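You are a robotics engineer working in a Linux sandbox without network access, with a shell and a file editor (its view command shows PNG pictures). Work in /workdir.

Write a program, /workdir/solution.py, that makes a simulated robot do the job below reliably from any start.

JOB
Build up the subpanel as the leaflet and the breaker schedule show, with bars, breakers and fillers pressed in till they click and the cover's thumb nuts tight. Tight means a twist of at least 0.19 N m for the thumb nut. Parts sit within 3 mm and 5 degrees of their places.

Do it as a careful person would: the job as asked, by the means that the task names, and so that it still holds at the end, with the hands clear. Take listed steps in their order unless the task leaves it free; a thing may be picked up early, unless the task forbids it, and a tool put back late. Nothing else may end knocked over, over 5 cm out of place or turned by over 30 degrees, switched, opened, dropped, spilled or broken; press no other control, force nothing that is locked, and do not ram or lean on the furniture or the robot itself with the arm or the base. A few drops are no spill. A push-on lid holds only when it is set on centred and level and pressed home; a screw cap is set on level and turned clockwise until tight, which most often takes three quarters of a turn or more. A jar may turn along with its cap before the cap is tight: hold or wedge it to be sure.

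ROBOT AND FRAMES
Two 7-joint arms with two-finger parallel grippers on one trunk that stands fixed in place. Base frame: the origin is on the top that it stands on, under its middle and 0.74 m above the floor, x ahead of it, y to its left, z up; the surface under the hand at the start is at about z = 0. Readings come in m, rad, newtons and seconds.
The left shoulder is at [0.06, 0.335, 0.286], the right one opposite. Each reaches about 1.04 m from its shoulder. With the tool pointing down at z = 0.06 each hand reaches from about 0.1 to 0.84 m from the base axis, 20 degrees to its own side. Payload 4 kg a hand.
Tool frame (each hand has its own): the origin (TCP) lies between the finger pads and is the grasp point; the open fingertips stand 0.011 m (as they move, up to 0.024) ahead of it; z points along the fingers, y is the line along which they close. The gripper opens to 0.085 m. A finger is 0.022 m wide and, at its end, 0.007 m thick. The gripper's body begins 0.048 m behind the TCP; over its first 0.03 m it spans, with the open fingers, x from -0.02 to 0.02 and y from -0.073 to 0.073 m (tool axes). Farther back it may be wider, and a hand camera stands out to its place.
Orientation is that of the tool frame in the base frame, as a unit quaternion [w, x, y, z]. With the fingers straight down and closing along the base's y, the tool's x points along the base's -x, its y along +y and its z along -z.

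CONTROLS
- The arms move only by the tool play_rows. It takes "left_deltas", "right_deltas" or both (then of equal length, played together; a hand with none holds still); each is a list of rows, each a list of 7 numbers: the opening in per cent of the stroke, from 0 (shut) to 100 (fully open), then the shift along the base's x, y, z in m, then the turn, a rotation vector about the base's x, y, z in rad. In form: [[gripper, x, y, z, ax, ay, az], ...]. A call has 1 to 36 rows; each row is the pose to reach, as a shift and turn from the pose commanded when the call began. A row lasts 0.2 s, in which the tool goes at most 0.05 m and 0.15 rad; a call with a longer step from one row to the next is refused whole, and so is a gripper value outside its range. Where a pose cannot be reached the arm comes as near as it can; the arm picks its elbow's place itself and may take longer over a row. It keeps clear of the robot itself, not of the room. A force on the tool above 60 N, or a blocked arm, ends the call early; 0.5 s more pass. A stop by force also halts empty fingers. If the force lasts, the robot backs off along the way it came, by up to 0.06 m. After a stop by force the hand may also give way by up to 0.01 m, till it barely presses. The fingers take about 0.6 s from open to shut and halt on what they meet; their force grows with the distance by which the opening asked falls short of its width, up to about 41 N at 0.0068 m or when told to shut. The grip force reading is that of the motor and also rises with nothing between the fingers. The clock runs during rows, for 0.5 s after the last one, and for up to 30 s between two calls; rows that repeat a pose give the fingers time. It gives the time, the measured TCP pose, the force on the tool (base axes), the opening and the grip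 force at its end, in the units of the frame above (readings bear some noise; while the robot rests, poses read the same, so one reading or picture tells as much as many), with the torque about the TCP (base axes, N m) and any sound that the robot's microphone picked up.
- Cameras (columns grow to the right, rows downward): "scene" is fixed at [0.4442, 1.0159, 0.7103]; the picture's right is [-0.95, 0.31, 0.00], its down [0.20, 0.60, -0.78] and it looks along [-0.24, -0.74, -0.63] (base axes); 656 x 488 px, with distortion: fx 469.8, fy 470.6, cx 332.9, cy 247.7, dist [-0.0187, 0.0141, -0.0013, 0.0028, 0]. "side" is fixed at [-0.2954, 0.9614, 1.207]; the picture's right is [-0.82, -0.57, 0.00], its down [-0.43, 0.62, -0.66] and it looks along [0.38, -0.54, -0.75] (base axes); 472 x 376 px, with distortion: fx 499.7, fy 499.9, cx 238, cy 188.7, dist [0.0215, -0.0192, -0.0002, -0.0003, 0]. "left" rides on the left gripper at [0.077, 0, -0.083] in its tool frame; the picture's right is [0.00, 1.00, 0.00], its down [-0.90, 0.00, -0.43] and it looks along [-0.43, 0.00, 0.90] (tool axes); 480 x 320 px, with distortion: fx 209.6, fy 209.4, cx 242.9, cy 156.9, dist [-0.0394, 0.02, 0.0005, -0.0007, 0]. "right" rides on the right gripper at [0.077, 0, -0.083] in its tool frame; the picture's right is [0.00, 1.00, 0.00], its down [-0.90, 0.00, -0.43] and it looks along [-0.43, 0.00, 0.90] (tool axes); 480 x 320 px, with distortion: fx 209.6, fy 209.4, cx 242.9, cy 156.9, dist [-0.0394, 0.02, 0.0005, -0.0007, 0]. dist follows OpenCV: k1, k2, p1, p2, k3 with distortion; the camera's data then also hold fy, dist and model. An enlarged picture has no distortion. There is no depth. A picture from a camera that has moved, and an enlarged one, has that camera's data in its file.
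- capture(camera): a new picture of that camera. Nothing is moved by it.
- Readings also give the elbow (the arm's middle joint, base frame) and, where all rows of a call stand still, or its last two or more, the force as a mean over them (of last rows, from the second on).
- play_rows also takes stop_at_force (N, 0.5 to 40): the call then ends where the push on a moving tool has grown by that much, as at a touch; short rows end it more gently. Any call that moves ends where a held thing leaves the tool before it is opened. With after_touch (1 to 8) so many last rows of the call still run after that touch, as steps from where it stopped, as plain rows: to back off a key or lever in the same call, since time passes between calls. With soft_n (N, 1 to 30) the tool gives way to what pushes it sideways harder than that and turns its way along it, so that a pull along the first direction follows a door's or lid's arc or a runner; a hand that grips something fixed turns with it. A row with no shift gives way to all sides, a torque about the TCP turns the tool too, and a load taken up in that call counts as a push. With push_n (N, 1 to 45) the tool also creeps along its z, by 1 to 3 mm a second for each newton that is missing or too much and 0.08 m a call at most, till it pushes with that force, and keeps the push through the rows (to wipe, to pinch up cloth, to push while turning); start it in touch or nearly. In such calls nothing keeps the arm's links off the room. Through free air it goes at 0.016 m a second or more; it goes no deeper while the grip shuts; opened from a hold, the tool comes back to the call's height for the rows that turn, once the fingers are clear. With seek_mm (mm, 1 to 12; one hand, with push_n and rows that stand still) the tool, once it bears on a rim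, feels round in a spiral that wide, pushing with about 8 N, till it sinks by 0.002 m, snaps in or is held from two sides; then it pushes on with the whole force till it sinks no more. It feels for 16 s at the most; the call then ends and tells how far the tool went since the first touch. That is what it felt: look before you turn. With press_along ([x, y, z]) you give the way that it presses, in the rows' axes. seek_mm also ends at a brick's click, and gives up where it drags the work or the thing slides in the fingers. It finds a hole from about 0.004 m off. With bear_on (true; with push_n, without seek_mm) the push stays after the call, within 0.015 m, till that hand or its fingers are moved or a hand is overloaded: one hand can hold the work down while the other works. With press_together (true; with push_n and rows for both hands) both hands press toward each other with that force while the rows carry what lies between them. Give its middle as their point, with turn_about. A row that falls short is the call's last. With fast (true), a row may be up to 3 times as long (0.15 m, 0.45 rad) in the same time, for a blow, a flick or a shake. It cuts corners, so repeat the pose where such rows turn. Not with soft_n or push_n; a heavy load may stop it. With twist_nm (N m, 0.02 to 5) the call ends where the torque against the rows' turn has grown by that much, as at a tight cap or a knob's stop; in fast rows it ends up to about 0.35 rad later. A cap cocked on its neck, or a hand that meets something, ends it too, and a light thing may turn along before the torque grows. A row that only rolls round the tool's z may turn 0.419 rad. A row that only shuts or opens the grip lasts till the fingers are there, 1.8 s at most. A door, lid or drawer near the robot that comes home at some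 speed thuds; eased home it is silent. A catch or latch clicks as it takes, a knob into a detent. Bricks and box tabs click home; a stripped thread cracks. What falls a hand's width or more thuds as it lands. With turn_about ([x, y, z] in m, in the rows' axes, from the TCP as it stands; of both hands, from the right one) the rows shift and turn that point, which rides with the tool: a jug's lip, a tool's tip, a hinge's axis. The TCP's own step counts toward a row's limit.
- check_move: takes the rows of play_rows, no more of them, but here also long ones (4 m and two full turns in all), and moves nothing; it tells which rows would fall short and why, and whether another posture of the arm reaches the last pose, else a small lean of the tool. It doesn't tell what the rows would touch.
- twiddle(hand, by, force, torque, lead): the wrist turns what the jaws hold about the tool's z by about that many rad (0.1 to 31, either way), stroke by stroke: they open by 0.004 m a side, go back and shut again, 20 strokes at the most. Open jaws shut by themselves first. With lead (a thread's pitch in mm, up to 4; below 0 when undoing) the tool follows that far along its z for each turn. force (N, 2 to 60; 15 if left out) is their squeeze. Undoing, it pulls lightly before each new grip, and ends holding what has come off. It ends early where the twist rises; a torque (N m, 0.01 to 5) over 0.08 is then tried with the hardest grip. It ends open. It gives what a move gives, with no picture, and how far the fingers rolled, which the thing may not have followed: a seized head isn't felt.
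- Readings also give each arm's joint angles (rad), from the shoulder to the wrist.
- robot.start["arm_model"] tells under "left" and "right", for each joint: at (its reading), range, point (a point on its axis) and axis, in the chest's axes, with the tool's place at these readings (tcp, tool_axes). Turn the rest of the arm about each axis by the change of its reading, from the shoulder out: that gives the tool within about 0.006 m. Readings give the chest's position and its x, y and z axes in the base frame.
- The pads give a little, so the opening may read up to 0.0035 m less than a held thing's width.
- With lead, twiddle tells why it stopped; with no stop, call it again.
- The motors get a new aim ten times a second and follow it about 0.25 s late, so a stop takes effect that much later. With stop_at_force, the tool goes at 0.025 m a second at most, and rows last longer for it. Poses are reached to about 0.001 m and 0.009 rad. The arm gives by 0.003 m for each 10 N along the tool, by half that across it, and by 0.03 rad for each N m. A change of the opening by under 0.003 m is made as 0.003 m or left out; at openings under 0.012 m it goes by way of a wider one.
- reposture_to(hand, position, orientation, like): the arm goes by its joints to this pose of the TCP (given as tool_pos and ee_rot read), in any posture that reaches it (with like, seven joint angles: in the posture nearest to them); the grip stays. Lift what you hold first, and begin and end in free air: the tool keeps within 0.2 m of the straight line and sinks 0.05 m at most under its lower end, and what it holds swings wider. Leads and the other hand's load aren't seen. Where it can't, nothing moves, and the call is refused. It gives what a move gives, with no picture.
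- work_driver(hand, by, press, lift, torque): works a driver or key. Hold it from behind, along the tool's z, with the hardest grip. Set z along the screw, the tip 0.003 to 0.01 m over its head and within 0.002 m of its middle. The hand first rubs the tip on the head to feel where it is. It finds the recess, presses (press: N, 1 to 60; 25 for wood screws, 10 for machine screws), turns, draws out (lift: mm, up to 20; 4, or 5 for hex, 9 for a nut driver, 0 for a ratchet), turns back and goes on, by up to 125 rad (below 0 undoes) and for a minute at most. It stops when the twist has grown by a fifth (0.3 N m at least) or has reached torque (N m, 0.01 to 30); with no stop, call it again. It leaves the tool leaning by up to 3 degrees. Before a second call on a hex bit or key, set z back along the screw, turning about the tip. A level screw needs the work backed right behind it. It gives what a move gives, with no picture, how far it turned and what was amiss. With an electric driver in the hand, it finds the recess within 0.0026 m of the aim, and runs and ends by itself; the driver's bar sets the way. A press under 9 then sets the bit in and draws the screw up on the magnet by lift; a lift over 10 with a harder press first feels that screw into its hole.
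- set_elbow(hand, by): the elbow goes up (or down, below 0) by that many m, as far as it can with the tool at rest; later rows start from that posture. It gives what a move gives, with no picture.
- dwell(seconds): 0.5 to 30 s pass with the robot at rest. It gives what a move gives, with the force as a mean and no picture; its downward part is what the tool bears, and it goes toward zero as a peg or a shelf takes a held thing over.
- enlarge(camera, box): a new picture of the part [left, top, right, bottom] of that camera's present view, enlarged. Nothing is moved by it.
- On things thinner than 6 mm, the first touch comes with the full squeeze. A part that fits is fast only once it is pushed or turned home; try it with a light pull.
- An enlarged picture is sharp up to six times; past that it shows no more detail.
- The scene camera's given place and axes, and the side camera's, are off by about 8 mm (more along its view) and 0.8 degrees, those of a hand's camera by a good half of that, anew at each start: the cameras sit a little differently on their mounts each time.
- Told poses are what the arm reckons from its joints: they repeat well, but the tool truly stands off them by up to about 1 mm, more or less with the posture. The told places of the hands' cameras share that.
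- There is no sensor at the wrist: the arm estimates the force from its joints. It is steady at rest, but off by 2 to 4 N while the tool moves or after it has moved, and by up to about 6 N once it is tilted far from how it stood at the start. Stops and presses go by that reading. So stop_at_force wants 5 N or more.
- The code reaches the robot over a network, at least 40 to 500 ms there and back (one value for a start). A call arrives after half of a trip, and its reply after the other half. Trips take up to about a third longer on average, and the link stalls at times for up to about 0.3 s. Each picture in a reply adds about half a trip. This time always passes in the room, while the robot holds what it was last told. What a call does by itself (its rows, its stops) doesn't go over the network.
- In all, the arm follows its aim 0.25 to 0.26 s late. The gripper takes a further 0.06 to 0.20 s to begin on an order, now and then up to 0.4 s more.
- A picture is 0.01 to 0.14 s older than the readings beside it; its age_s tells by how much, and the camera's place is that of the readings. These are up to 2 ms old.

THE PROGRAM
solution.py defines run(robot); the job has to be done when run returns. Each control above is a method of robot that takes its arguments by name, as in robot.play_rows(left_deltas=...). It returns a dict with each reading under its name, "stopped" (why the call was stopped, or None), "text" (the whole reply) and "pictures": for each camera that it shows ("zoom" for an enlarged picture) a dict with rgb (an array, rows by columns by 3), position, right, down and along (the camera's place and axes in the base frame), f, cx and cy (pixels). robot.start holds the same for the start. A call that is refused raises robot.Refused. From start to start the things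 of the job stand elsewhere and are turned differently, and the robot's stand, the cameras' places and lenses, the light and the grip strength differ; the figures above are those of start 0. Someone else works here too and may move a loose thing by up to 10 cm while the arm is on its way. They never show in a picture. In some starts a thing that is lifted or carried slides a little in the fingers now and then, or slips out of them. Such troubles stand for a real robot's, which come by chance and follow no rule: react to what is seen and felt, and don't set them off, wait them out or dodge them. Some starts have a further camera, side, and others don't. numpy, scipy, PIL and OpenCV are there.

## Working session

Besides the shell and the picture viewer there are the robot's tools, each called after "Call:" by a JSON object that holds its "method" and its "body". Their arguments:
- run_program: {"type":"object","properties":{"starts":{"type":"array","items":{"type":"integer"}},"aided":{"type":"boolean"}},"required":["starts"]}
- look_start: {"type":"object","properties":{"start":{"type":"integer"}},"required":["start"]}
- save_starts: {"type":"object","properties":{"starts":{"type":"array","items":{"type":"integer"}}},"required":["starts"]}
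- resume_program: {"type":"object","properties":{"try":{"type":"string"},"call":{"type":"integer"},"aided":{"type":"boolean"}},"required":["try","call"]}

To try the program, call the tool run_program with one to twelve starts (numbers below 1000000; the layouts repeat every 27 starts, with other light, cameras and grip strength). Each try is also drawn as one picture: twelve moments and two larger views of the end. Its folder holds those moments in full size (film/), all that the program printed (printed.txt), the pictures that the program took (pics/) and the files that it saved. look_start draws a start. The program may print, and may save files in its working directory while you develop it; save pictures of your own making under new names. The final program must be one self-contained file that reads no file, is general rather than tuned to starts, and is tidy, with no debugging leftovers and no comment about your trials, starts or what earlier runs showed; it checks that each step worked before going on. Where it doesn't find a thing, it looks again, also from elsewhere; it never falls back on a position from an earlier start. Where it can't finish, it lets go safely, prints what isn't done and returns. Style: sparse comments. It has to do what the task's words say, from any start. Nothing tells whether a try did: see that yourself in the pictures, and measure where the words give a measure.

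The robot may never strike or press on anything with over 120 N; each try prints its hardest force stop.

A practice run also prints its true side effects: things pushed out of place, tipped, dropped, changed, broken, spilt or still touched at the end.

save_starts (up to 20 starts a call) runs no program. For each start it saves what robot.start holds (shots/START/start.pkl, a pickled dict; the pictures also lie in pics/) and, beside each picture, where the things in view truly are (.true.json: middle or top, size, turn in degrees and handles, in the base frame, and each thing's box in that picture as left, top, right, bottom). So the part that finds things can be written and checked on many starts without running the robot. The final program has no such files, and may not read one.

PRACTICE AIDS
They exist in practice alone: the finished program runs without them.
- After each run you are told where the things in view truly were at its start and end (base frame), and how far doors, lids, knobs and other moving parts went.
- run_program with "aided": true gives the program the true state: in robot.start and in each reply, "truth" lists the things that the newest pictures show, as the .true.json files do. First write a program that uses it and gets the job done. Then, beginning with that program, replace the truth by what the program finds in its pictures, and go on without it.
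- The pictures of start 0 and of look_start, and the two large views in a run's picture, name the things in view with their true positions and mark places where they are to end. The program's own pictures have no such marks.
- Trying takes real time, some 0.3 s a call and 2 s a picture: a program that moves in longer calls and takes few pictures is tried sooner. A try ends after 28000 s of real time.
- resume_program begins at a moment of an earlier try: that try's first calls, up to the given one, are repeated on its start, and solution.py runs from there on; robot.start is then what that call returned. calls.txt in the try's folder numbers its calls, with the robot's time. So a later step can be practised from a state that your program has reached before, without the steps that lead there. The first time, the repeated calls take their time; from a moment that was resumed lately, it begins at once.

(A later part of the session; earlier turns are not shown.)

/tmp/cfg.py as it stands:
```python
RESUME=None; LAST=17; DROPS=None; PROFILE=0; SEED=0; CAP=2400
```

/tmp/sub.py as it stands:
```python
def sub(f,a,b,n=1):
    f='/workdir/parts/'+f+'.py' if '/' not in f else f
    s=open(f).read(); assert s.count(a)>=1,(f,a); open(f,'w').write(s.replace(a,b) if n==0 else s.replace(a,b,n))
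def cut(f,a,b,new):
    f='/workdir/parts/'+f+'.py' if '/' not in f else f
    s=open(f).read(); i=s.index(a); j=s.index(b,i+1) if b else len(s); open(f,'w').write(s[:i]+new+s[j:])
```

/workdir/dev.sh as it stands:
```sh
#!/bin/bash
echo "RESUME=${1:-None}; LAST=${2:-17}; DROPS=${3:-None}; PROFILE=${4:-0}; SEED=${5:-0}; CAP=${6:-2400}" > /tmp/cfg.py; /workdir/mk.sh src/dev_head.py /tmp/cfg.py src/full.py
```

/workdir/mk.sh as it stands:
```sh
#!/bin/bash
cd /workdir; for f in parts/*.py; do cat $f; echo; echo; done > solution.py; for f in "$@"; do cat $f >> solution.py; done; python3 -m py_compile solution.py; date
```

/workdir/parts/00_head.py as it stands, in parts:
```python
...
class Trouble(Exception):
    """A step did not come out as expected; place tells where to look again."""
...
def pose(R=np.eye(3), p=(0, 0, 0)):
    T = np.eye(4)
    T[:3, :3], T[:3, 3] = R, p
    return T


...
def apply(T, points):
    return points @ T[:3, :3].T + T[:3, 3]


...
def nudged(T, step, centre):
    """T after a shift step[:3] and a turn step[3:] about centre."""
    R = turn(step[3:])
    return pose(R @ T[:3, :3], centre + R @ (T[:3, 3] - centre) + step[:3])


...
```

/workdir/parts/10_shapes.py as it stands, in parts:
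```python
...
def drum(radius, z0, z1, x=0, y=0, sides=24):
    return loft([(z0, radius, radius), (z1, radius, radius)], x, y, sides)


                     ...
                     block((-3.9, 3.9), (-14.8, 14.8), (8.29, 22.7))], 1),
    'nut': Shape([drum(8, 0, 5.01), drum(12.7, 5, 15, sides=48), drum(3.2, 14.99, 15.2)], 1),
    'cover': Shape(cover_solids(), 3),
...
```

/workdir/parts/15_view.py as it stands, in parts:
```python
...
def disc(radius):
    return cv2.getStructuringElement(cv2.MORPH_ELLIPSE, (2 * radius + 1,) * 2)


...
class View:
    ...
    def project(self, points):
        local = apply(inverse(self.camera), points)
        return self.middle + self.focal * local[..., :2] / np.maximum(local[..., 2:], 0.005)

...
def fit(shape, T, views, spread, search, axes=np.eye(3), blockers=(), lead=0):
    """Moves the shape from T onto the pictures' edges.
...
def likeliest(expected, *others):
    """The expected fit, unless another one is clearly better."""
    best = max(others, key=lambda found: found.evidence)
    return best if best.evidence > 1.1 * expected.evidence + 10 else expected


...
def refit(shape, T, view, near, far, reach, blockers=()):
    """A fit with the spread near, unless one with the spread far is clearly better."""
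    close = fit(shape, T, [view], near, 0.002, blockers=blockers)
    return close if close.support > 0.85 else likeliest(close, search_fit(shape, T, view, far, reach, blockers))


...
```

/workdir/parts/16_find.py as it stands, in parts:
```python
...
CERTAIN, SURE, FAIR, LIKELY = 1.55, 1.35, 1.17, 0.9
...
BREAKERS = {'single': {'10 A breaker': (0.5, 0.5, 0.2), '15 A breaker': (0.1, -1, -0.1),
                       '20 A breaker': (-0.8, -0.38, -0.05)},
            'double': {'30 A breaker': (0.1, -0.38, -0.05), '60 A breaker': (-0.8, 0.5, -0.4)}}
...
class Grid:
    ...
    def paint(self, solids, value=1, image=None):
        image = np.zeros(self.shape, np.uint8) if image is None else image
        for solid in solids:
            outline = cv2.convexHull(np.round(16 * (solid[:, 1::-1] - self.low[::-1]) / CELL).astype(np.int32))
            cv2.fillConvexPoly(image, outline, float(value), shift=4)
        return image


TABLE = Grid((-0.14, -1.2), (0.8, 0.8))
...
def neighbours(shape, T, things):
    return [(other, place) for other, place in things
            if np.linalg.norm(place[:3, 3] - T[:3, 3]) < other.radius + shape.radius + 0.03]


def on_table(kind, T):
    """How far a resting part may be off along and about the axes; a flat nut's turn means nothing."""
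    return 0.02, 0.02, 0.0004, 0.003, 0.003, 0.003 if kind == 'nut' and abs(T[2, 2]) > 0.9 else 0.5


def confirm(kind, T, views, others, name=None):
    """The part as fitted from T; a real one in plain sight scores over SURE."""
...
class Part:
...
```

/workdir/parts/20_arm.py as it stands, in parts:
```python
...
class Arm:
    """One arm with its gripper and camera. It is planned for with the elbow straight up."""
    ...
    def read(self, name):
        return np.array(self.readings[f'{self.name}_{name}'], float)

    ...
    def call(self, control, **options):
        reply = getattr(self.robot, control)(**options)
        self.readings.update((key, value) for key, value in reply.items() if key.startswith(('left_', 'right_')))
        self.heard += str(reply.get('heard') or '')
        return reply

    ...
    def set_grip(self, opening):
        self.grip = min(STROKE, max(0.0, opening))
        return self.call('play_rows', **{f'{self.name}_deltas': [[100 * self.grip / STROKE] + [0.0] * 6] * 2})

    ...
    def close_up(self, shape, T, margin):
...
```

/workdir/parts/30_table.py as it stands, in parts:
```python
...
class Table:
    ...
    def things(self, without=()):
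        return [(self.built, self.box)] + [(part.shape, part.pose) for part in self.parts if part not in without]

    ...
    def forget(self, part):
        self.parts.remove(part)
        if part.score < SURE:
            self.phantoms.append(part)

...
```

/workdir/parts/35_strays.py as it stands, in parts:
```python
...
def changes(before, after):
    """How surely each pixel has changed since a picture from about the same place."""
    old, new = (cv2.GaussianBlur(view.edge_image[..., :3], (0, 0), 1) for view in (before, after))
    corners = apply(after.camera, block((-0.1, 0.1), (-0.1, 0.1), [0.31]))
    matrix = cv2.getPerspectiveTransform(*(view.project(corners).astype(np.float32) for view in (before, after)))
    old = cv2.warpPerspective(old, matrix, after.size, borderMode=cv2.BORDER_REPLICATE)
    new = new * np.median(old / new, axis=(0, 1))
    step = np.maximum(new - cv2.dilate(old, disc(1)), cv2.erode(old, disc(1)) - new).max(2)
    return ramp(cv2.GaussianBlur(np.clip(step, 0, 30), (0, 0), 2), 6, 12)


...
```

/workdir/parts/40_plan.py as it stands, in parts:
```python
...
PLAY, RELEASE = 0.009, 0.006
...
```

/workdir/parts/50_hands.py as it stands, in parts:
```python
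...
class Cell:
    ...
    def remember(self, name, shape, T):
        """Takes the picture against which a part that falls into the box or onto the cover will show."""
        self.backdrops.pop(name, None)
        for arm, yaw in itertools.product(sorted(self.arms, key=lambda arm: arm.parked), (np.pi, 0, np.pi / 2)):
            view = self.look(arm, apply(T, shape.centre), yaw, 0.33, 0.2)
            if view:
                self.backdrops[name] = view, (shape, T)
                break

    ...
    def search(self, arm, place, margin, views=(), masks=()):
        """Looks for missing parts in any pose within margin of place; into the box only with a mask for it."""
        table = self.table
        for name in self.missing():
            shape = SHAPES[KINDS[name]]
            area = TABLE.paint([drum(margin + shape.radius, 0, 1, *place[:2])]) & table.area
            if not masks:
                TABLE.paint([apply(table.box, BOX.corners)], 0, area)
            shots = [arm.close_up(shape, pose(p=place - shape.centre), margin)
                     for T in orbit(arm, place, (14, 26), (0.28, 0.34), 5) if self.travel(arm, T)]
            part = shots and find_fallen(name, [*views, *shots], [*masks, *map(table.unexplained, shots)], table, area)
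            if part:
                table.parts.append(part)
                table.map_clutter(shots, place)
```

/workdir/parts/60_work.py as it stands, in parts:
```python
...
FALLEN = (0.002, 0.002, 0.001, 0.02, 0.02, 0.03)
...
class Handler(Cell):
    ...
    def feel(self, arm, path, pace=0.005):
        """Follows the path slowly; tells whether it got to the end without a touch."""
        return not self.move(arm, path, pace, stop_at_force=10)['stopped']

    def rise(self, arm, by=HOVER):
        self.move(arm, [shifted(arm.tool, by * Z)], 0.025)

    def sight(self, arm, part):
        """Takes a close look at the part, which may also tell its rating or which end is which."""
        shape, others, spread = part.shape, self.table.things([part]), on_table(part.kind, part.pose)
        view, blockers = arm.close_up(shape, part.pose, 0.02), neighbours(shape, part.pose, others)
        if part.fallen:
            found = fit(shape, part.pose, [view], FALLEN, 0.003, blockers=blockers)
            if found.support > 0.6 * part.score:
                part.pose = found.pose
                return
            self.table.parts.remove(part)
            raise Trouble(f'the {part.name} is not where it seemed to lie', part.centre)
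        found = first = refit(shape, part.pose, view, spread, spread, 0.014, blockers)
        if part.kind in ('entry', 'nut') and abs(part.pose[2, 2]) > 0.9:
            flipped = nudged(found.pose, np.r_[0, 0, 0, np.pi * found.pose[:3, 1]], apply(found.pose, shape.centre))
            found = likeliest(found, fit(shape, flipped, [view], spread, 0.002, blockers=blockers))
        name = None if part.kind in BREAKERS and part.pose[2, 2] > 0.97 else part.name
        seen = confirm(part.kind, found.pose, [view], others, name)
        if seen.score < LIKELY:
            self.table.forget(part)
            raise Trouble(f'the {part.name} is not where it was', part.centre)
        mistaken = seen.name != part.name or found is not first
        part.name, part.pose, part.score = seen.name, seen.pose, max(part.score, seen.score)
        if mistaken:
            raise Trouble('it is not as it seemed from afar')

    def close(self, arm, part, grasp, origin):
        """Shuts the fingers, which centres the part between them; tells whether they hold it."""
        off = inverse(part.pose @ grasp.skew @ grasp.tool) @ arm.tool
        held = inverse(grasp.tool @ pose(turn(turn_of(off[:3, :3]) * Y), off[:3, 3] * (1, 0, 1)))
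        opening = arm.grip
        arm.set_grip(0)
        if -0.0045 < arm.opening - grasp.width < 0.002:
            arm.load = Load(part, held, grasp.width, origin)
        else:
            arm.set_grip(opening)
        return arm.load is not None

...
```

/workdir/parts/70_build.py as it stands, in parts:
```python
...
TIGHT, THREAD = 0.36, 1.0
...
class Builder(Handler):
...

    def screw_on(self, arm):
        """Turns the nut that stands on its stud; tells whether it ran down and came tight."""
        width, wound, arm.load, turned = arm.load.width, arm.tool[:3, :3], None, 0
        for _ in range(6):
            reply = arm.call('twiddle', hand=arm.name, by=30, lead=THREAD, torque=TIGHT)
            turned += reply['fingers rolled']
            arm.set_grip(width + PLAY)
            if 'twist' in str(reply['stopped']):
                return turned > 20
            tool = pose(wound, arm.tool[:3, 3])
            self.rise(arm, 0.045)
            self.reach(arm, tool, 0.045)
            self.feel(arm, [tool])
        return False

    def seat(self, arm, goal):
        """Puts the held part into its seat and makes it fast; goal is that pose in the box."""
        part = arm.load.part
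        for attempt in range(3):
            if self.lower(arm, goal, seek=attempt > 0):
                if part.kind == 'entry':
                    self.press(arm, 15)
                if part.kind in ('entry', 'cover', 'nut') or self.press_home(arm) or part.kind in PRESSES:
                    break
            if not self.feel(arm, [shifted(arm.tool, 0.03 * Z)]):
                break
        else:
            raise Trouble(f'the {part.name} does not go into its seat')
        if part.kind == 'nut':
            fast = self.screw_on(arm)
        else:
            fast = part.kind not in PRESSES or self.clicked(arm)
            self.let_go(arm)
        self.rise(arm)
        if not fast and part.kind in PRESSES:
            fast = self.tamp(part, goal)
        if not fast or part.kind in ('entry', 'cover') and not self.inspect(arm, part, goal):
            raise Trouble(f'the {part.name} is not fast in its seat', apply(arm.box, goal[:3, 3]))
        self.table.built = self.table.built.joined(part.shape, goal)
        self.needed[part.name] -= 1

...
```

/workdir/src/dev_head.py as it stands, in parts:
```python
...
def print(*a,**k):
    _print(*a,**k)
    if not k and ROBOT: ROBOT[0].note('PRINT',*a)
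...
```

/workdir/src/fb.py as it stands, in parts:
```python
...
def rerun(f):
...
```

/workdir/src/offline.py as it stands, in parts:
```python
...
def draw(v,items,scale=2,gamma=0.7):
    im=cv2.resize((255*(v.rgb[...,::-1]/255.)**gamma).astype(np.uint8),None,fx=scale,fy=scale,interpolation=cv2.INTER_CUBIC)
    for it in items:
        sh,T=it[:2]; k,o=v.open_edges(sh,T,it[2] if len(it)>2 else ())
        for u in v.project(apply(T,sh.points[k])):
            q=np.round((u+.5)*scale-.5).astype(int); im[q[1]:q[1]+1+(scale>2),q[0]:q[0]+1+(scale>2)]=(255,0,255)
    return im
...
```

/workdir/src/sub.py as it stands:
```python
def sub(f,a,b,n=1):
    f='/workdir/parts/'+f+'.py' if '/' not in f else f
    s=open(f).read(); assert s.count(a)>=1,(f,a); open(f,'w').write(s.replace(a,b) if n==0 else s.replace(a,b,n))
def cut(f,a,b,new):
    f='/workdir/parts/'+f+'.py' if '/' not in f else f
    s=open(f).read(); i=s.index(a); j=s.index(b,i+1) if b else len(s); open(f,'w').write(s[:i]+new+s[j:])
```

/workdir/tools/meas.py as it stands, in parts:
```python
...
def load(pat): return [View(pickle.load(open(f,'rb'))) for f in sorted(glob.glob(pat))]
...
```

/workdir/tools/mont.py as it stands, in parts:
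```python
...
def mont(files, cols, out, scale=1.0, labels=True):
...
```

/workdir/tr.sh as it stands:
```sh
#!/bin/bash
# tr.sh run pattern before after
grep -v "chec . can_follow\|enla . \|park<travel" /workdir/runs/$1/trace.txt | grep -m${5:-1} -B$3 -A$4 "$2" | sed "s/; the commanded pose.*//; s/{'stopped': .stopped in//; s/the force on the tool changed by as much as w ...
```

View /workdir/v/a.png

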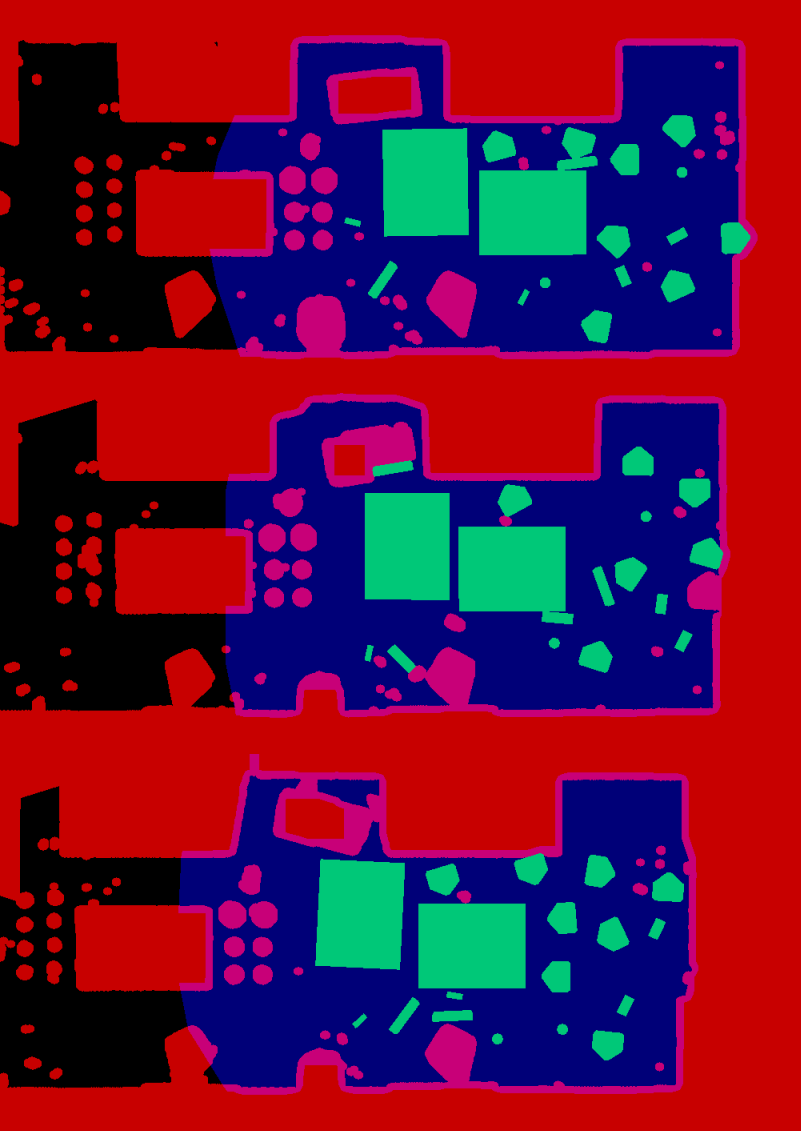

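```bash
cd /workdir; cat > /tmp/e.py <<'EOF'
exec(open('/workdir/src/sub.py').read())
sub('50_hands',"area = TABLE.paint([drum(margin + shape.radius, 0, 1, *place[:2])]) & table.area\n","""area = TABLE.paint([drum(margin + shape.radius, 0, 1, *place[:2])]) & table.area
            area[cv2.erode(table.familiar.astype(np.uint8), disc(6)) > 0] = 0
""")
EOF
python3 /tmp/e.py; grep -h " twid " runs/02[2-6]_*/trace.txt | sed 's/  */ /g' | cut -c1-330 | head -40
```

```text
540 1129s twid r screw_on<seat<bring p[319.7 41. 98.5] F[-0. 0. -1.] w36.3 {'head pan, tilt': [-0.288, 1.098], 'fingers rolled': 15.882, 'strokes': 6}
541 1201s twid r screw_on<seat<bring p[319.4 40.7 97.4] F[-2. 1. -2.] w37.1 {'head pan, tilt': [-0.288, 1.098], 'fingers rolled': 15.708, 'strokes': 6}
542 1250s twid r screw_on<seat<bring p[319.9 40.7 96.5] F[-1. 1. 0.] w36.3 {'stopped': 'the twist at the wrist rose to the torque asked for', 'head pan, tilt': [-0.288, 1.098], 'fingers rolled': 6.51, 'strokes': 5}
558 1344s twid r screw_on<seat<bring p[ 319.9 -201.3 96.8] F[-1. 1. -2.] w37.1 {'head pan, tilt': [-0.288, 1.098], 'fingers rolled': 16.232, 'strokes': 6}
559 1416s twid r screw_on<seat<bring p[ 319.2 -200.8 93.7] F[-1. 1. -1.] w37.1 {'head pan, tilt': [-0.288, 1.098], 'fingers rolled': 15.708, 'strokes': 6}
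560 1456s twid r screw_on<seat<bring p[ 319.2 -200.9 92.4] F[ 0. 1. -1.] w36.3 {'stopped': 'the twist at the wrist rose to the torque asked for', 'head pan, tilt': [-0.288, 1.098], 'fingers rolled': 5.847, 'strokes': 4}
615 1432s twid l screw_on<seat<bring p[320. 241. 96.1] F[ 0. 1. -1.] w36.0 {'fingers rolled': 17.977, 'strokes': 6}
616 1492s twid l screw_on<seat<bring p[319.9 241.2 95. ] F[1. 0. 1.] w36.0 {'fingers rolled': 12.915, 'strokes': 5}
617 1543s twid l screw_on<seat<bring p[320. 241.1 95. ] F[ 1. 0. -0.] w36.4 {'stopped': 'the twist at the wrist rose to the torque asked for', 'fingers rolled': 7.208, 'strokes': 5}
635 1647s twid l screw_on<seat<bring p[320.3 -0.8 97.5] F[1. 2. 2.] w36.0 {'fingers rolled': 14.137, 'strokes': 6}
636 1718s twid l screw_on<seat<bring p[320.4 -0.9 95.6] F[ 1. 0. -0.] w36.4 {'fingers rolled': 15.708, 'strokes': 6}
637 1771s twid l screw_on<seat<bring p[320.4 -0.8 94.5] F[0. 0. 0.] w36.4 {'stopped': 'the twist at the wrist rose to the torque asked for', 'fingers rolled': 8.552, 'strokes': 5}
665 1587s twid l screw_on<seat<bring p[ 269.8 -308.4 96.5] F[-1. 0. -0.] w36.0 {'fingers rolled': 13.788, 'strokes': 5}
666 1660s twid l screw_on<seat<bring p[ 270. -308.9 94.7] F[-0. 1. 0.] w36.0 {'fingers rolled': 15.533, 'strokes': 6}
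667 1720s twid l screw_on<seat<bring p[ 270.2 -308.6 93.8] F[-0. -0. -1.] w36.0 {'stopped': 'the twist at the wrist rose to the torque asked for', 'fingers rolled': 8.988, 'strokes': 6}
684 1828s twid r screw_on<seat<bring p[ 270.2 -551. 96.1] F[ 1. 1. -0.] w36.0 {'fingers rolled': 14.312, 'strokes': 6}
685 1900s twid r screw_on<seat<bring p[ 270.1 -551.3 94.3] F[1. 2. 0.] w36.0 {'fingers rolled': 15.708, 'strokes': 6}
686 1952s twid r screw_on<seat<bring p[ 270.5 -551. 94.3] F[-1. 2. -1.] w36.0 {'stopped': 'the twist at the wrist rose to the torque asked for', 'fingers rolled': 8.098, 'strokes': 5}
637 1494s twid r screw_on<seat<bring p[ 320.1 -409.5 97.4] F[ 0. 1. -1.] w36.0 {'fingers rolled': 17.279, 'strokes': 6}
638 1567s twid r screw_on<seat<bring p[ 320.2 -409.7 95.4] F[ 0. 1. -1.] w36.0 {'fingers rolled': 15.708, 'strokes': 6}
639 1606s twid r screw_on<seat<bring p[ 320.4 -409.7 95. ] F[-1. 2. 1.] w36.0 {'stopped': 'the twist at the wrist rose to the torque asked for', 'fingers rolled': 5.411, 'strokes': 4}
657 1711s twid r screw_on<seat<bring p[ 319.8 -651.3 95.7] F[0. 2. 1.] w36.0 {'fingers rolled': 14.137, 'strokes': 6}
658 1782s twid r screw_on<seat<bring p[ 319.9 -651.6 94.1] F[-0. 1. 0.] w36.0 {'fingers rolled': 15.708, 'strokes': 6}
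659 1835s twid r screw_on<seat<bring p[ 320.2 -651.2 92.5] F[ 0. 1. -0.] w36.0 {'stopped': 'the twist at the wrist rose to the torque asked for', 'fingers rolled': 8.552, 'strokes': 5}
627 1626s twid r screw_on<seat<bring p[ 320.3 -158.8 95.3] F[ 1. 0. -1.] w37.2 {'fingers rolled': 16.057, 'strokes': 6}
628 1698s twid r screw_on<seat<bring p[ 319.5 -158.3 92.9] F[ 0. -0. -2.] w36.1 {'fingers rolled': 15.708, 'strokes': 6}
629 1748s twid r screw_on<seat<bring p[ 320.1 -159. 92.6] F[ 0. -1. -0.] w36.1 {'stopped': 'the twist at the wrist rose to the torque asked for', 'fingers rolled': 6.51, 'strokes': 5}
670 1361s twid r screw_on<seat<bring p[ 320.6 -459. 94.5] F[-0. -0. 2.] w36.8 {'fingers rolled': 14.486, 'strokes': 6}
671 1433s twid r screw_on<seat<bring p[ 320.5 -458.9 91.5] F[-1. 1. 0.] w36.8 {'fingers rolled': 15.708, 'strokes': 6}
672 1485s twid r screw_on<seat<bring p[ 320.6 -459. 88.7] F[0. 0. 2.] w36.8 {'stopped': 'the twist at the wrist rose to the torque asked for', 'fingers rolled': 8.081, 'strokes': 5}
717 1653s twid r screw_on<seat<bring p[ 320.4 -701.1 96.2] F[ 0. -1. 1.] w38.0 {'fingers rolled': 17.279, 'strokes': 6}
718 1724s twid r screw_on<seat<bring p[ 320.6 -701.1 93.5] F[-0. 0. 1.] w36.0 {'fingers rolled': 15.708, 'strokes': 6}
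719 1771s twid r screw_on<seat<bring p[ 320.1 -700.8 93. ] F[-0. 0. 2.] w36.0 {'stopped': 'the twist at the wrist rose to the torque asked for', 'fingers rolled': 5.393, 'strokes': 5}
1948 6253s twid r screw_on<seat<bring p[ 320.7 -406.5 99.4] F[-1. 2. -2.] w4.7 {'stopped': 'the grip shut on nothing', 'fingers rolled': 4.712, 'strokes': 2}
1949 6297s twid r screw_on<seat<bring p[ 320.7 -409. 98.1] F[-2. 2. -0.] w11.2 {'stopped': 'it turns too hard, or the strokes slip, at about 0.35 N m', 'fingers rolled': 3.281, 'strokes': 5}
1950 6335s twid r screw_on<seat<bring p[ 320.3 -409.5 98.1] F[-1. 2. -2.] w12.1 {'stopped': 'it turns too hard, or the strokes slip, at about 0.30 N m', 'fingers rolled': 2.74, 'strokes': 5}
1951 6414s twid r screw_on<seat<bring p[ 321. -408.3 97.3] F[ 0. 2. -1.] w12.1 {'stopped': 'it turns too hard, or the strokes slip, at about 0.25 N m', 'fingers rolled': 9.023, 'strokes': 8}
1952 6450s twid r screw_on<seat<bring p[ 320.5 -408.7 97.5] F[-1. 2. -2.] w12.1 {'stopped': 'it turns too hard, or the strokes slip, at about 0.24 N m', 'fingers rolled': 2.217, 'strokes': 5}
1953 6488s twid r screw_on<seat<bring p[ 320.6 -408.5 97.6] F[-0. 1. -1.] w12.4 {'stopped': 'it turns too hard, or the strokes slip, at about 0.25 N m', 'fingers rolled': 2.74, 'strokes': 5}
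773 1834s twid l screw_on<seat<bring p[ 319.4 -159.4 97.1] F[ 0. -2. 0.] w37.2 {'fingers rolled': 17.104, 'strokes': 6}
```

```bash
cd /workdir; cat > /tmp/e.py <<'EOF'
exec(open('/workdir/src/sub.py').read())
sub('10_shapes',"drum(12.7, 5, 15, sides=48), drum(3.2, 14.99, 15.2)], 1),","drum(12.7, 5, 15, sides=48), drum(3.2, -0.1, 15.2)], 1),")
cut('60_work',"    def sight(self, arm, part):","    def close(self, arm, part",'''    def sight(self, arm, part):
        """Takes a close look at the part, which may also tell its rating or which end is which."""
        shape, others = part.shape, self.table.things([part])
        view, blockers = arm.close_up(shape, part.pose, 0.02), neighbours(shape, part.pose, others)
        spread, reach = (FALLEN, 0.003) if part.fallen else (on_table(part.kind, part.pose), 0.014)
        found = first = refit(shape, part.pose, view, spread, spread, reach, blockers)
        if part.kind in ('entry', 'nut') and abs(part.pose[2, 2]) > 0.9:
            flipped = nudged(found.pose, np.r_[0, 0, 0, np.pi * found.pose[:3, 1]], apply(found.pose, shape.centre))
            found = likeliest(found, fit(shape, flipped, [view], spread, 0.002, blockers=blockers))
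        if part.fallen:
            seen, least = Part(part.kind, part.name, found.pose, found.support), 0.6 * part.score
        else:
            name = None if part.kind in BREAKERS and part.pose[2, 2] > 0.97 else part.name
            seen, least = confirm(part.kind, found.pose, [view], others, name), LIKELY
        if seen.score < least:
            self.table.forget(part)
            raise Trouble(f'the {part.name} is not where it was', part.centre)
        mistaken = seen.name != part.name or found is not first
        part.name, part.pose, part.score = seen.name, seen.pose, max(part.score, seen.score)
        if mistaken:
            raise Trouble('it is not as it seemed from afar')

''')
cut('70_build',"    def screw_on(self, arm):","    def seat(self, arm, goal):",'''    def screw_on(self, arm):
        """Turns the nut that stands on its stud till it is tight; one that does not run down is taken off again."""
        load, arm.load, wound, turned = arm.load, None, arm.tool[:3, :3], 0
        for _ in range(6):
            reply = arm.call('twiddle', hand=arm.name, by=30, lead=THREAD, torque=TIGHT)
            turned += reply['fingers rolled']
            arm.set_grip(load.width + PLAY)
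            if 'twist' in str(reply['stopped']) and 20 < turned < 60:
                return True
            if any(word in str(reply['stopped']) for word in ('twist', 'hard', 'nothing')) or turned > 60:
                break
            tool = pose(wound, arm.tool[:3, 3])
            self.rise(arm, 0.045)
            self.reach(arm, tool, 0.045)
            self.feel(arm, [tool])
        for _ in range(4):
            reply = arm.call('twiddle', hand=arm.name, by=-30, lead=-THREAD)
            if abs(arm.opening - load.width) < 0.0045:
                arm.load, arm.grip = load._replace(origin=None), 0
                break
            if reply['stopped']:
                break
        return False

''')
EOF
python3 /tmp/e.py; ./dev.sh; OMP_NUM_THREADS=1 timeout 570 python3 src/fb.py runs/025_start31/fallen_1932.pkl runs/026_start46/fallen_873.pkl; python3 - <<'EOF'
import pickle
L=pickle.load(open('/workdir/runs/026_start46/log.pkl','rb'))
for n,k,d in L:
    if n=='twiddle': print(k, [l for l in d['text'].split('\n') if not l.startswith(('left_','right_','chest'))])
EOF
```

```text
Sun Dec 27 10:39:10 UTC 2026
026 873 thumb nut 13s chg 2417 place err [19.  8.] err [ 0.1 -1.  -1.7] tilt 4/0 sup 0.58
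025 1932 thumb nut 13s chg 4215 place err [13. -4.] err [ 0.4 -0.5 -4.5] tilt 6/180 sup 0.56
{'hand': 'right', 'by': 30, 'lead': 1.0, 'torque': 0.36} ['time_s: 1725.9', 'fingers rolled: 11.1', 'strokes: 6']
{'hand': 'right', 'by': 30, 'lead': 1.0, 'torque': 0.36} ['time_s: 1727.1', 'fingers rolled: 0.0', 'strokes: 0', 'stopped: the wrist has no room to roll']
{'hand': 'right', 'by': 30, 'lead': 1.0, 'torque': 0.36} ['time_s: 1727.9', 'fingers rolled: 0.0', 'strokes: 0', 'stopped: the wrist has no room to roll']
{'hand': 'right', 'by': 30, 'lead': 1.0, 'torque': 0.36} ['time_s: 1728.8', 'fingers rolled: 0.0', 'strokes: 0', 'stopped: the wrist has no room to roll']
{'hand': 'right', 'by': 30, 'lead': 1.0, 'torque': 0.36} ['time_s: 1729.7', 'fingers rolled: 0.0', 'strokes: 0', 'stopped: the wrist has no room to roll']
{'hand': 'right', 'by': 30, 'lead': 1.0, 'torque': 0.36} ['time_s: 1730.6', 'fingers rolled: 0.0', 'strokes: 0', 'stopped: the wrist has no room to roll']
```

```bash
cd /workdir; cat > /tmp/t.py <<'EOF'
import sys; sys.argv=sys.argv[:1]
exec(open('/workdir/src/fb.py').read().split("if __name__")[0])
_b=best_of
def best_of(f):
    for m,x in f: print('%.0f ev %.0f sup %.2f'%(m,x.evidence,x.support),(x.pose[:3,3]*1000).round(),x.pose[2,:3])
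    return _b(f)
c,V,p,m=rerun('runs/025_start31/fallen_1932.pkl')
ims=[]
for v in V:
    u=v.project(p.centre)*3; ims.append(cv2.getRectSubPix(draw(v,[(p.shape,p.pose)],3),(400,300),(float(u[0]),float(u[1]))))
mont(ims,3,'/workdir/v/a.png',1)
EOF
OMP_NUM_THREADS=1 python3 /tmp/t.py
```

```text
-3 ev -3 sup 0.30 [ 237. -562.   73.] [0.98 0.21 0.07]
0 ev 51 sup 0.46 [ 219. -565.   62.] [0.06 0.21 0.98]
0 ev 72 sup 0.53 [ 220. -565.   61.] [-0.11 -0.1   0.99]
0 ev 72 sup 0.52 [ 223. -564.   59.] [ 0.03 -0.03  1.  ]
29 ev 34 sup 0.40 [ 231. -566.   62.] [0.76 0.23 0.6 ]
-57 ev -57 sup 0.22 [ 238. -566.   74.] [0.08 0.99 0.12]
30 ev 34 sup 0.39 [ 228. -562.   64.] [ 0.42 -0.49  0.77]
26 ev 31 sup 0.38 [ 230. -568.   64.] [-0.27 -0.83  0.49]
-15 ev -17 sup 0.27 [ 248. -563.   62.] [0.08 0.13 0.99]
-25 ev -29 sup 0.25 [ 249. -556.   70.] [ 0.29 -0.91  0.3 ]
025 1932 thumb nut 13s chg 4215 place err [13. -4.] noneTraceback (most recent call last):
  File "/tmp/t.py", line 10, in <module>
    u=v.project(p.centre)*3; ims.append(cv2.getRectSubPix(draw(v,[(p.shape,p.pose)],3),(400,300),(float(u[0]),float(u[1]))))
                ^^^^^^^^
AttributeError: 'NoneType' object has no attribute 'centre'
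```

View /workdir/v/a.png

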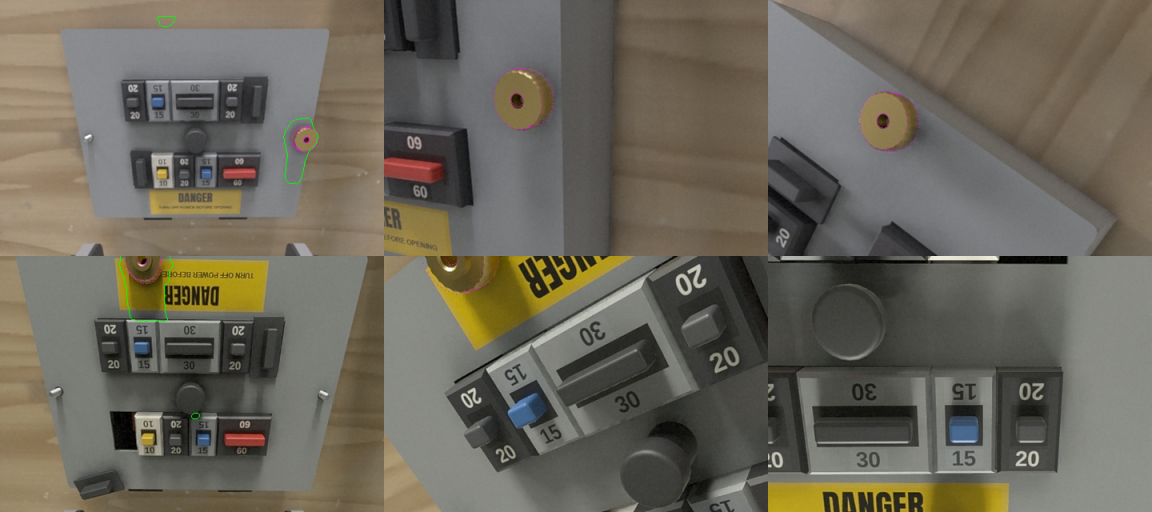

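```bash
cd /workdir; cat > /tmp/e.py <<'EOF'
exec(open('/workdir/src/sub.py').read())
sub('50_hands',"yaw, 0.33, 0.2)","yaw, 0.36, 0.2)")
sub('35_strays',"[0.31]))","[0.33]))")
EOF
python3 /tmp/e.py; python3 - <<'EOF'
import pickle,collections
for r in ('026_start35','023_start31'):
    L=pickle.load(open(f'/workdir/runs/{r}/log.pkl','rb')); T=collections.Counter(); N=collections.Counter(); P=collections.Counter(); S=collections.Counter(); last=0
    for n,k,d in L:
        if isinstance(d,dict):
            T[n]+=d['dt']; N[n]+=1; P[n]+=len(d['pictures'])
            if d.get('time_s'): S[n]+=d['time_s']-last; last=d['time_s']
    print(r,{n:(N[n],round(T[n]),P[n],round(S[n])) for n in N})
EOF
tail -3 runs/026_start35/trace.txt
```

```text
026_start35 {'play_rows': (550, 897, 0, 1721), 'enlarge': (150, 108, 150, 0), 'reposture_to': (20, 53, 0, 101), 'check_move': (75, 23, 0, 0), 'twiddle': (6, 187, 0, 354)}
023_start31 {'play_rows': (457, 457, 0, 1430), 'enlarge': (120, 77, 120, 0), 'reposture_to': (12, 14, 0, 53), 'check_move': (69, 18, 0, 0), 'twiddle': (6, 143, 0, 362)}
    PRINT The subpanel is built up.
    cpu 117
    real 1380 1267
```

```bash
cd /workdir; cat >> src/full.py <<'EOF'
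if globals().get('UNDO'):
    _call=Arm.call; _once=[1]
    def _fake(s,control,**k):
        r=_call(s,control,**k)
        if control=='twiddle' and _once: _once.clear(); r=dict(r,stopped='twist (FAKE)')
        return r
    Arm.call=_fake
EOF
sed -i 's/CAP=${6:-2400}"/CAP=${6:-2400}; UNDO=${7:-0}"/' dev.sh; ./dev.sh None 17 None 0 0 2700 1
```

```text
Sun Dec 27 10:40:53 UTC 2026
```

Call:
{"method": "run_program", "body": {"starts": [37,76], "aided": true}}

```text
start 37: the program ran to its end; ended at 2552 s after 1097 calls; force stops 3, the hardest at 60 N; side effects: none; picture: runs/028_start37/film.png
truly, at the start (base frame, m): cable entry middle [0.141, -0.073, 0.017], turned -23.0 degrees; cable entry middle [0.095, -0.247, 0.017], turned -8.0 degrees; subpanel cover middle [0.297, -0.234, 0.016], turned -175.0 degrees; double breaker middle [0.39, -0.626, 0.025], turned 162.0 degrees; single breaker middle [0.035, -0.721, 0.012], turned -27.0 degrees; single breaker middle [0.36, -0.508, 0.012], turned 47.0 degrees; single breaker middle [0.163, -0.952, 0.012], turned 96.0 degrees; single breaker middle [-0.012, -0.843, 0.012], turned -124.0 degrees; double breaker middle [0.276, -0.914, 0.025], turned -120.0 degrees; single breaker middle [0.027, -0.985, 0.012], turned 176.0 degrees; single breaker middle [0.382, -0.778, 0.012], turned 91.0 degrees; neutral bar middle [0.07, -0.491, 0.007], turned -172.0 degrees; ground bar middle [0.259, -0.807, 0.007], turned 115.0 degrees; filler plate middle [0.317, -1.006, 0.012], turned 79.0 degrees; thumb nut middle [0.042, -0.603, 0.008], turned 83.0 degrees; filler plate middle [0.213, -0.714, 0.012], turned -113.0 degrees
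truly, at the end (base frame, m): cable entry middle [0.323, -0.58, 0.044], turned 90.0 degrees; cable entry middle [0.324, -0.48, 0.044], turned -90.0 degrees; subpanel cover middle [0.22, -0.531, 0.077], turned 90.0 degrees; double breaker middle [0.259, -0.479, 0.051], turned -90.0 degrees; single breaker middle [0.259, -0.517, 0.051], turned -90.0 degrees; single breaker middle [0.259, -0.543, 0.051], turned -90.0 degrees; single breaker middle [0.259, -0.568, 0.051], turned -90.0 degrees; single breaker middle [0.181, -0.594, 0.051], turned 90.0 degrees; double breaker middle [0.181, -0.53, 0.051], turned -90.0 degrees; single breaker middle [0.181, -0.568, 0.051], turned 90.0 degrees; single breaker middle [0.181, -0.492, 0.051], turned -90.0 degrees; neutral bar middle [0.22, -0.432, 0.015], turned -90.0 degrees; ground bar middle [0.22, -0.628, 0.015], turned -90.0 degrees; filler plate middle [0.181, -0.467, 0.07], turned -90.0 degrees; thumb nut middle [0.22, -0.409, 0.077], turned -28.0 degrees; filler plate middle [0.259, -0.594, 0.07], turned -89.0 degrees
Trouble with the cable entry: the cable entry slipped out of the fingers
Trouble with the 10 A breaker: the 10 A breaker slipped out of the fingers
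Trouble with the thumb nut: the thumb nut is not fast in its seat
Trouble with the thumb nut: the thumb nut slipped out of the fingers
Trouble with the thumb nut: the thumb nut slipped out of the fingers
Trouble with the thumb nut: the right arm was stopped: stopped in row 2 (right hand): the force on the tool passed its limit at 60 N (the readings are from after the stop); the commanded pose is now the measured one
Trouble: the thumb nut slipped out of the fingers
Trouble with the thumb nut: the right arm was stopped: stopped in row 2 (right hand): the force on the tool passed its limit at 60 N (the readings are from after the stop); the commanded pose is now the measured one
Trouble: the thumb nut slipped out of the fingers
Trouble with the thumb nut: the thumb nut slipped out of the fingers
Trouble with the thumb nut: the thumb nut slipped out of the fingers
Trouble with the thumb nut: the thumb nut slipped out of the fingers
Not done: thumb nut, thumb nut

start 76: the program ran to its end; ended at 2042 s after 832 calls; force stops 0; side effects: none; picture: runs/028_start76/film.png
truly, at the start (base frame, m): cable entry middle [0.133, -0.098, 0.017], turned -48.0 degrees; cable entry middle [0.196, -0.337, 0.017], turned 81.0 degrees; subpanel cover middle [0.4, -0.1, 0.016], turned 177.0 degrees; double breaker middle [0.505, -0.702, 0.025], turned 81.0 degrees; single breaker middle [0.469, -0.871, 0.012], turned 177.0 degrees; single breaker middle [0.508, -0.53, 0.012], turned 17.0 degrees; single breaker middle [0.071, -0.719, 0.012], turned -6.0 degrees; single breaker middle [0.243, -0.589, 0.012], turned -91.0 degrees; double breaker middle [0.389, -0.604, 0.025], turned -85.0 degrees; single breaker middle [0.345, -0.726, 0.012], turned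 -64.0 degrees; single breaker middle [0.482, -0.31, 0.012], turned 16.0 degrees; neutral bar middle [0.145, -0.211, 0.007], turned -126.0 degrees; ground bar middle [0.145, -0.331, 0.007], turned 2.0 degrees; filler plate middle [0.171, -0.765, 0.012], turned -116.0 degrees; thumb nut middle [0.088, -0.443, 0.008], turned -48.0 degrees; filler plate middle [0.363, -0.843, 0.012], turned -115.0 degrees
truly, at the end (base frame, m): cable entry middle [0.423, -0.33, 0.044], turned 90.0 degrees; cable entry middle [0.423, -0.43, 0.044], turned -90.0 degrees; subpanel cover middle [0.32, -0.379, 0.077], turned -90.0 degrees; double breaker middle [0.359, -0.329, 0.051], turned -90.0 degrees; single breaker middle [0.281, -0.418, 0.051], turned -90.0 degrees; single breaker middle [0.359, -0.393, 0.051], turned -90.0 degrees; single breaker middle [0.359, -0.418, 0.051], turned -90.0 degrees; single breaker middle [0.281, -0.342, 0.051], turned 90.0 degrees; double breaker middle [0.281, -0.38, 0.051], turned -90.0 degrees; single breaker middle [0.359, -0.367, 0.051], turned -90.0 degrees; single breaker middle [0.281, -0.444, 0.051], turned -90.0 degrees; neutral bar middle [0.32, -0.282, 0.015], turned -90.0 degrees; ground bar middle [0.32, -0.478, 0.015], turned -90.0 degrees; filler plate middle [0.359, -0.443, 0.07], turned 90.0 degrees; thumb nut middle [0.32, -0.259, 0.071], turned -114.0 degrees; filler plate middle [0.28, -0.316, 0.07], turned 89.0 degrees
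Trouble with the thumb nut: the thumb nut is not fast in its seat
The subpanel is built up.
```

```bash
cd /workdir; ./tr.sh 028_start37 "STEP 15" 0 95 | grep -v "travel<\|route"; echo; ./tr.sh 028_start76 " twid " 2 14; grep twid runs/028_start76/trace.txt | cut -c1-250; tail -2 runs/028_start*/trace.txt
```

```text
 STEP 15 thumb nut
807 1812s play r _fake<set_grip<view_from p[ 231.5 -530.7 308.2] F[ 1. 0. -1.] w85.2 
814 1827s repo l _fake<reposture<travel p[154.6 0. 326.9] F[-1. -2. -1.] w14.1 
816 1830s play l _fake<set_grip<view_from p[155. 0.7 327.9] F[-2. -2. -1.] w85.2 
837 1886s repo r _fake<reposture<travel p[ 227.4 -132.6 301.5] F[ 2. -3. -4.] w85.2 
843 1904s repo r _fake<reposture<travel p[ 111.1 -575.1 280.1] F[ 4. -1. -2.] w85.2 
 stock missing {} [('th', 41, -604, 7, 1.67)]
 choose ('thumb nut', array([ 0.04, -0.6 , 0.01]), 'seat', 'right')
 sight thumb nut [-0. 0.5 0.1 0. 0. -0. ] score 1.75 true-est [0.6 0.2 0.4] z0.008 tilt 0 yaw 83.0
865 1938s play r _fake<pick<bring p[ 46.3 -603.5 102.4] F[ 3. -1. 0.] w34.5 
866 1942s play r _fake<feel<pick p[ 47.5 -603.3 32.4] F[ 2. -1. -0.] w34.5 
867 1943s play r _fake<set_grip<close p[ 47.6 -603.6 32.7] F[ 3. -1. 1.] w25.5 
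868 1945s play r _fake<rise<pick p[ 47.9 -603.5 132.7] F[ 3. -2. -4.] w25.5 
 load moved [-0.4 -0.7 0.5 0. -0. 0. ] True true-est [0.5 0.3 0. ] z0.116 tilt 1 yaw -7.0
 box moved [-0.5 -0. 0.2 0. 0. 0.1] support 0.84
873 1957s play r _fake<lower<seat p[ 219.2 -415.8 142. ] F[ 3. -2. -2.] w25.5 
874 1959s play r _fake<feel<lower p[ 220.1 -414.8 103.3] F[ 4. 0. -1.] w25.5 
875 1960s play r _fake<feel<lower p[ 220.1 -414.7 103.3] F[3. 0. 1.] w25.5 row 3 (right hand): TOUCH
 lower True gap 6.5
876 1978s twid r _fake<screw_on<seat p[ 219.5 -418.9 109.6] F[ 3. -2. 0.] w0.0 {'stopped': 'the grip shut on nothing', 'fingers rolled': 1.047, 'strokes': 2}
877 1979s play r _fake<set_grip<screw_on p[ 219.4 -418.9 109.6] F[ 3. -2. -1.] w34.8 
878 1982s twid r _fake<screw_on<seat p[ 219.5 -418.9 109.6] F[ 4. -2. -0.] w0.0 {'stopped': 'the jaws are shut, and hold nothing'}
879 1984s play r _fake<rise<seat p[ 219.5 -418.5 210.1] F[ 4. -1. -2.] w34.8 
 PRINT Trouble with the thumb nut: the thumb nut is not fast in its seat
881 1989s play r _fake<set_grip<view_from p[ 264.1 -487.9 317.7] F[ 1. -1. -3.] w85.2 
885 2000s repo r _fake<reposture<travel p[ 298. -366.5 317.1] F[ 3. -1. -2.] w85.2 
 stock missing {'thumb nut': 1} []
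 stock missing {'thumb nut': 1} []
 fallen thumb nut 12s [-121.19 0.64 77.27] up [0.03 0.06 1. ] support 0.59 true-est [0.2 0.5 0.2] z0.077 tilt 0 yaw -59.0
 choose ('thumb nut', array([ 0.22, -0.41, 0.08]), 'seat', 'right')
 sight thumb nut [ 0. 0.2 0.1 -0.1 0.1 0.3] score 0.66 true-est [0.2 0.3 0.1] z0.077 tilt 0 yaw -59.0
908 2063s play r _fake<pick<bring p[ 223.7 -408. 171.7] F[ 3. -2. 0.] w34.5 
909 2067s play r _fake<feel<pick p[ 223.8 -408.5 102.5] F[ 3. -2. 1.] w34.5 
910 2068s play r _fake<set_grip<close p[ 223.5 -408.2 102.4] F[3. 0. 0.] w25.2 
911 2070s play r _fake<rise<pick p[ 225.3 -408.2 147.4] F[ 3. -0. -3.] w0.0 row 3 (right hand): the held thing left the tool
 PRINT Trouble with the thumb nut: the thumb nut slipped out of the fingers
913 2074s play r _fake<set_grip<view_from p[ 302.6 -361.5 317.1] F[ 2. -2. -1.] w85.2 
 stock missing {'thumb nut': 1} []
 stock missing {'thumb nut': 1} []
923 2101s repo r _fake<reposture<travel p[ 231.8 -530.4 308. ] F[ 3. -1. 1.] w85.2 

742 1421s play l _fake<feel<lower p[ 320.5 -258.8 98.5] F[4. 5. 3.] w26.0 
 lower True gap 5.3
743 1486s twid l _fake<screw_on<seat p[ 320.1 -259.9 97.3] F[ 2. -0. -1.] w38.9 {'fingers rolled': 17.802, 'strokes': 6}
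744 1487s play l _fake<set_grip<screw_on p[ 320.1 -259.9 97.3] F[ 2. -0. -1.] w34.9 
745 1552s twid l _fake<screw_on<seat p[ 320. -259.3 99.3] F[ 1. 0. -1.] w38.9 {'fingers rolled': -14.835, 'strokes': 5}
746 1571s twid l _fake<screw_on<seat p[ 319.6 -259.9 104.9] F[ 0. 0. -2.] w25.6 {'stopped': 'it has come off its thread and is still held', 'fingers rolled': -3.84, 'strokes': 2}
747 1573s play l _fake<rise<seat p[ 320.4 -259.2 205.6] F[ 1. -0. -2.] w25.6 
 PRINT Trouble with the thumb nut: the thumb nut is not fast in its seat
748 1581s play l _fake<travel<reach p[ 267.3 -148.1 131.1] F[ 1. 1. -1.] w25.6 
749 1581s play l _fake<travel<reach p[ 266.9 -143.9 128.7] F[ 1. -1. -0.] w25.6 
 load moved [ 1.9 -0.9 1.2 -0. 0. 0. ] True true-est [ 0.8 0.6 -0.3] z0.106 tilt 1 yaw 38.0
752 1583s play l _fake<set_down<put_down p[ 268.6 -143.6 100.5] F[ 1. 0. -1.] w25.6 
753 1586s play l _fake<feel<set_down p[ 269.1 -143.3 32.4] F[ 2. -0. -2.] w25.6 
754 1587s play l _fake<feel<set_down p[ 269.2 -143.5 30.6] F[ 0. 0. -0.] w25.6 
755 1589s play l _fake<set_grip<let_go p[ 269.2 -143.3 29.6] F[ 0. -0. -1.] w31.5 
756 1590s play l _fake<rise<set_down p[ 268. -143.6 130. ] F[ 0. 0. -1.] w31.5 
757 1596s play l _fake<travel<park p[124.7 684.9 299.4] F[ 1. -1. -2.] w31.5 
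743 1486s twid l _fake<screw_on<seat p[ 320.1 -259.9   97.3] F[ 2. -0. -1.] w38.9 {'fingers rolled': 17.802, 'strokes': 6}
745 1552s twid l _fake<screw_on<seat p[ 320.  -259.3   99.3] F[ 1.  0. -1.] w38.9 {'fingers rolled': -14.835, 'strokes': 5}
746 1571s twid l _fake<screw_on<seat p[ 319.6 -259.9  104.9] F[ 0.  0. -2.] w25.6 {'stopped': 'it has come off its thread and is still held', 'fingers rolled': -3.84, 'strokes': 2}
778 1703s twid l _fake<screw_on<seat p[ 319.7 -259.1   96. ] F[ 0. -0. -1.] w38.0 {'fingers rolled': 17.977, 'strokes': 6}
785 1781s twid l _fake<screw_on<seat p[ 319.8 -258.8   95.4] F[ 2. -0. -2.] w38.4 {'fingers rolled': 17.802, 'strokes': 6}
792 1812s twid l _fake<screw_on<seat p[ 319.7 -259.1   95.6] F[ 0. -1. -1.] w39.3 {'stopped': 'the twist at the wrist rose to the torque asked for', 'fingers rolled': 2.374, 'strokes': 3}
812 1914s twid r _fake<screw_on<seat p[ 320.1 -501.    96.5] F[-0. -0.  0.] w38.0 {'fingers rolled': 17.977, 'strokes': 6}
820 2001s twid r _fake<screw_on<seat p[ 320.1 -500.8   94.5] F[1. 1. 1.] w38.0 {'fingers rolled': 17.977, 'strokes': 6}
828 2038s twid r _fake<screw_on<seat p[ 320.2 -501.1   95.2] F[-0.  0.  0.] w38.0 {'stopped': 'the twist at the wrist rose to the torque asked for', 'fingers rolled': 1.693, 'strokes': 3}tail: option used in invalid context -- 2
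```

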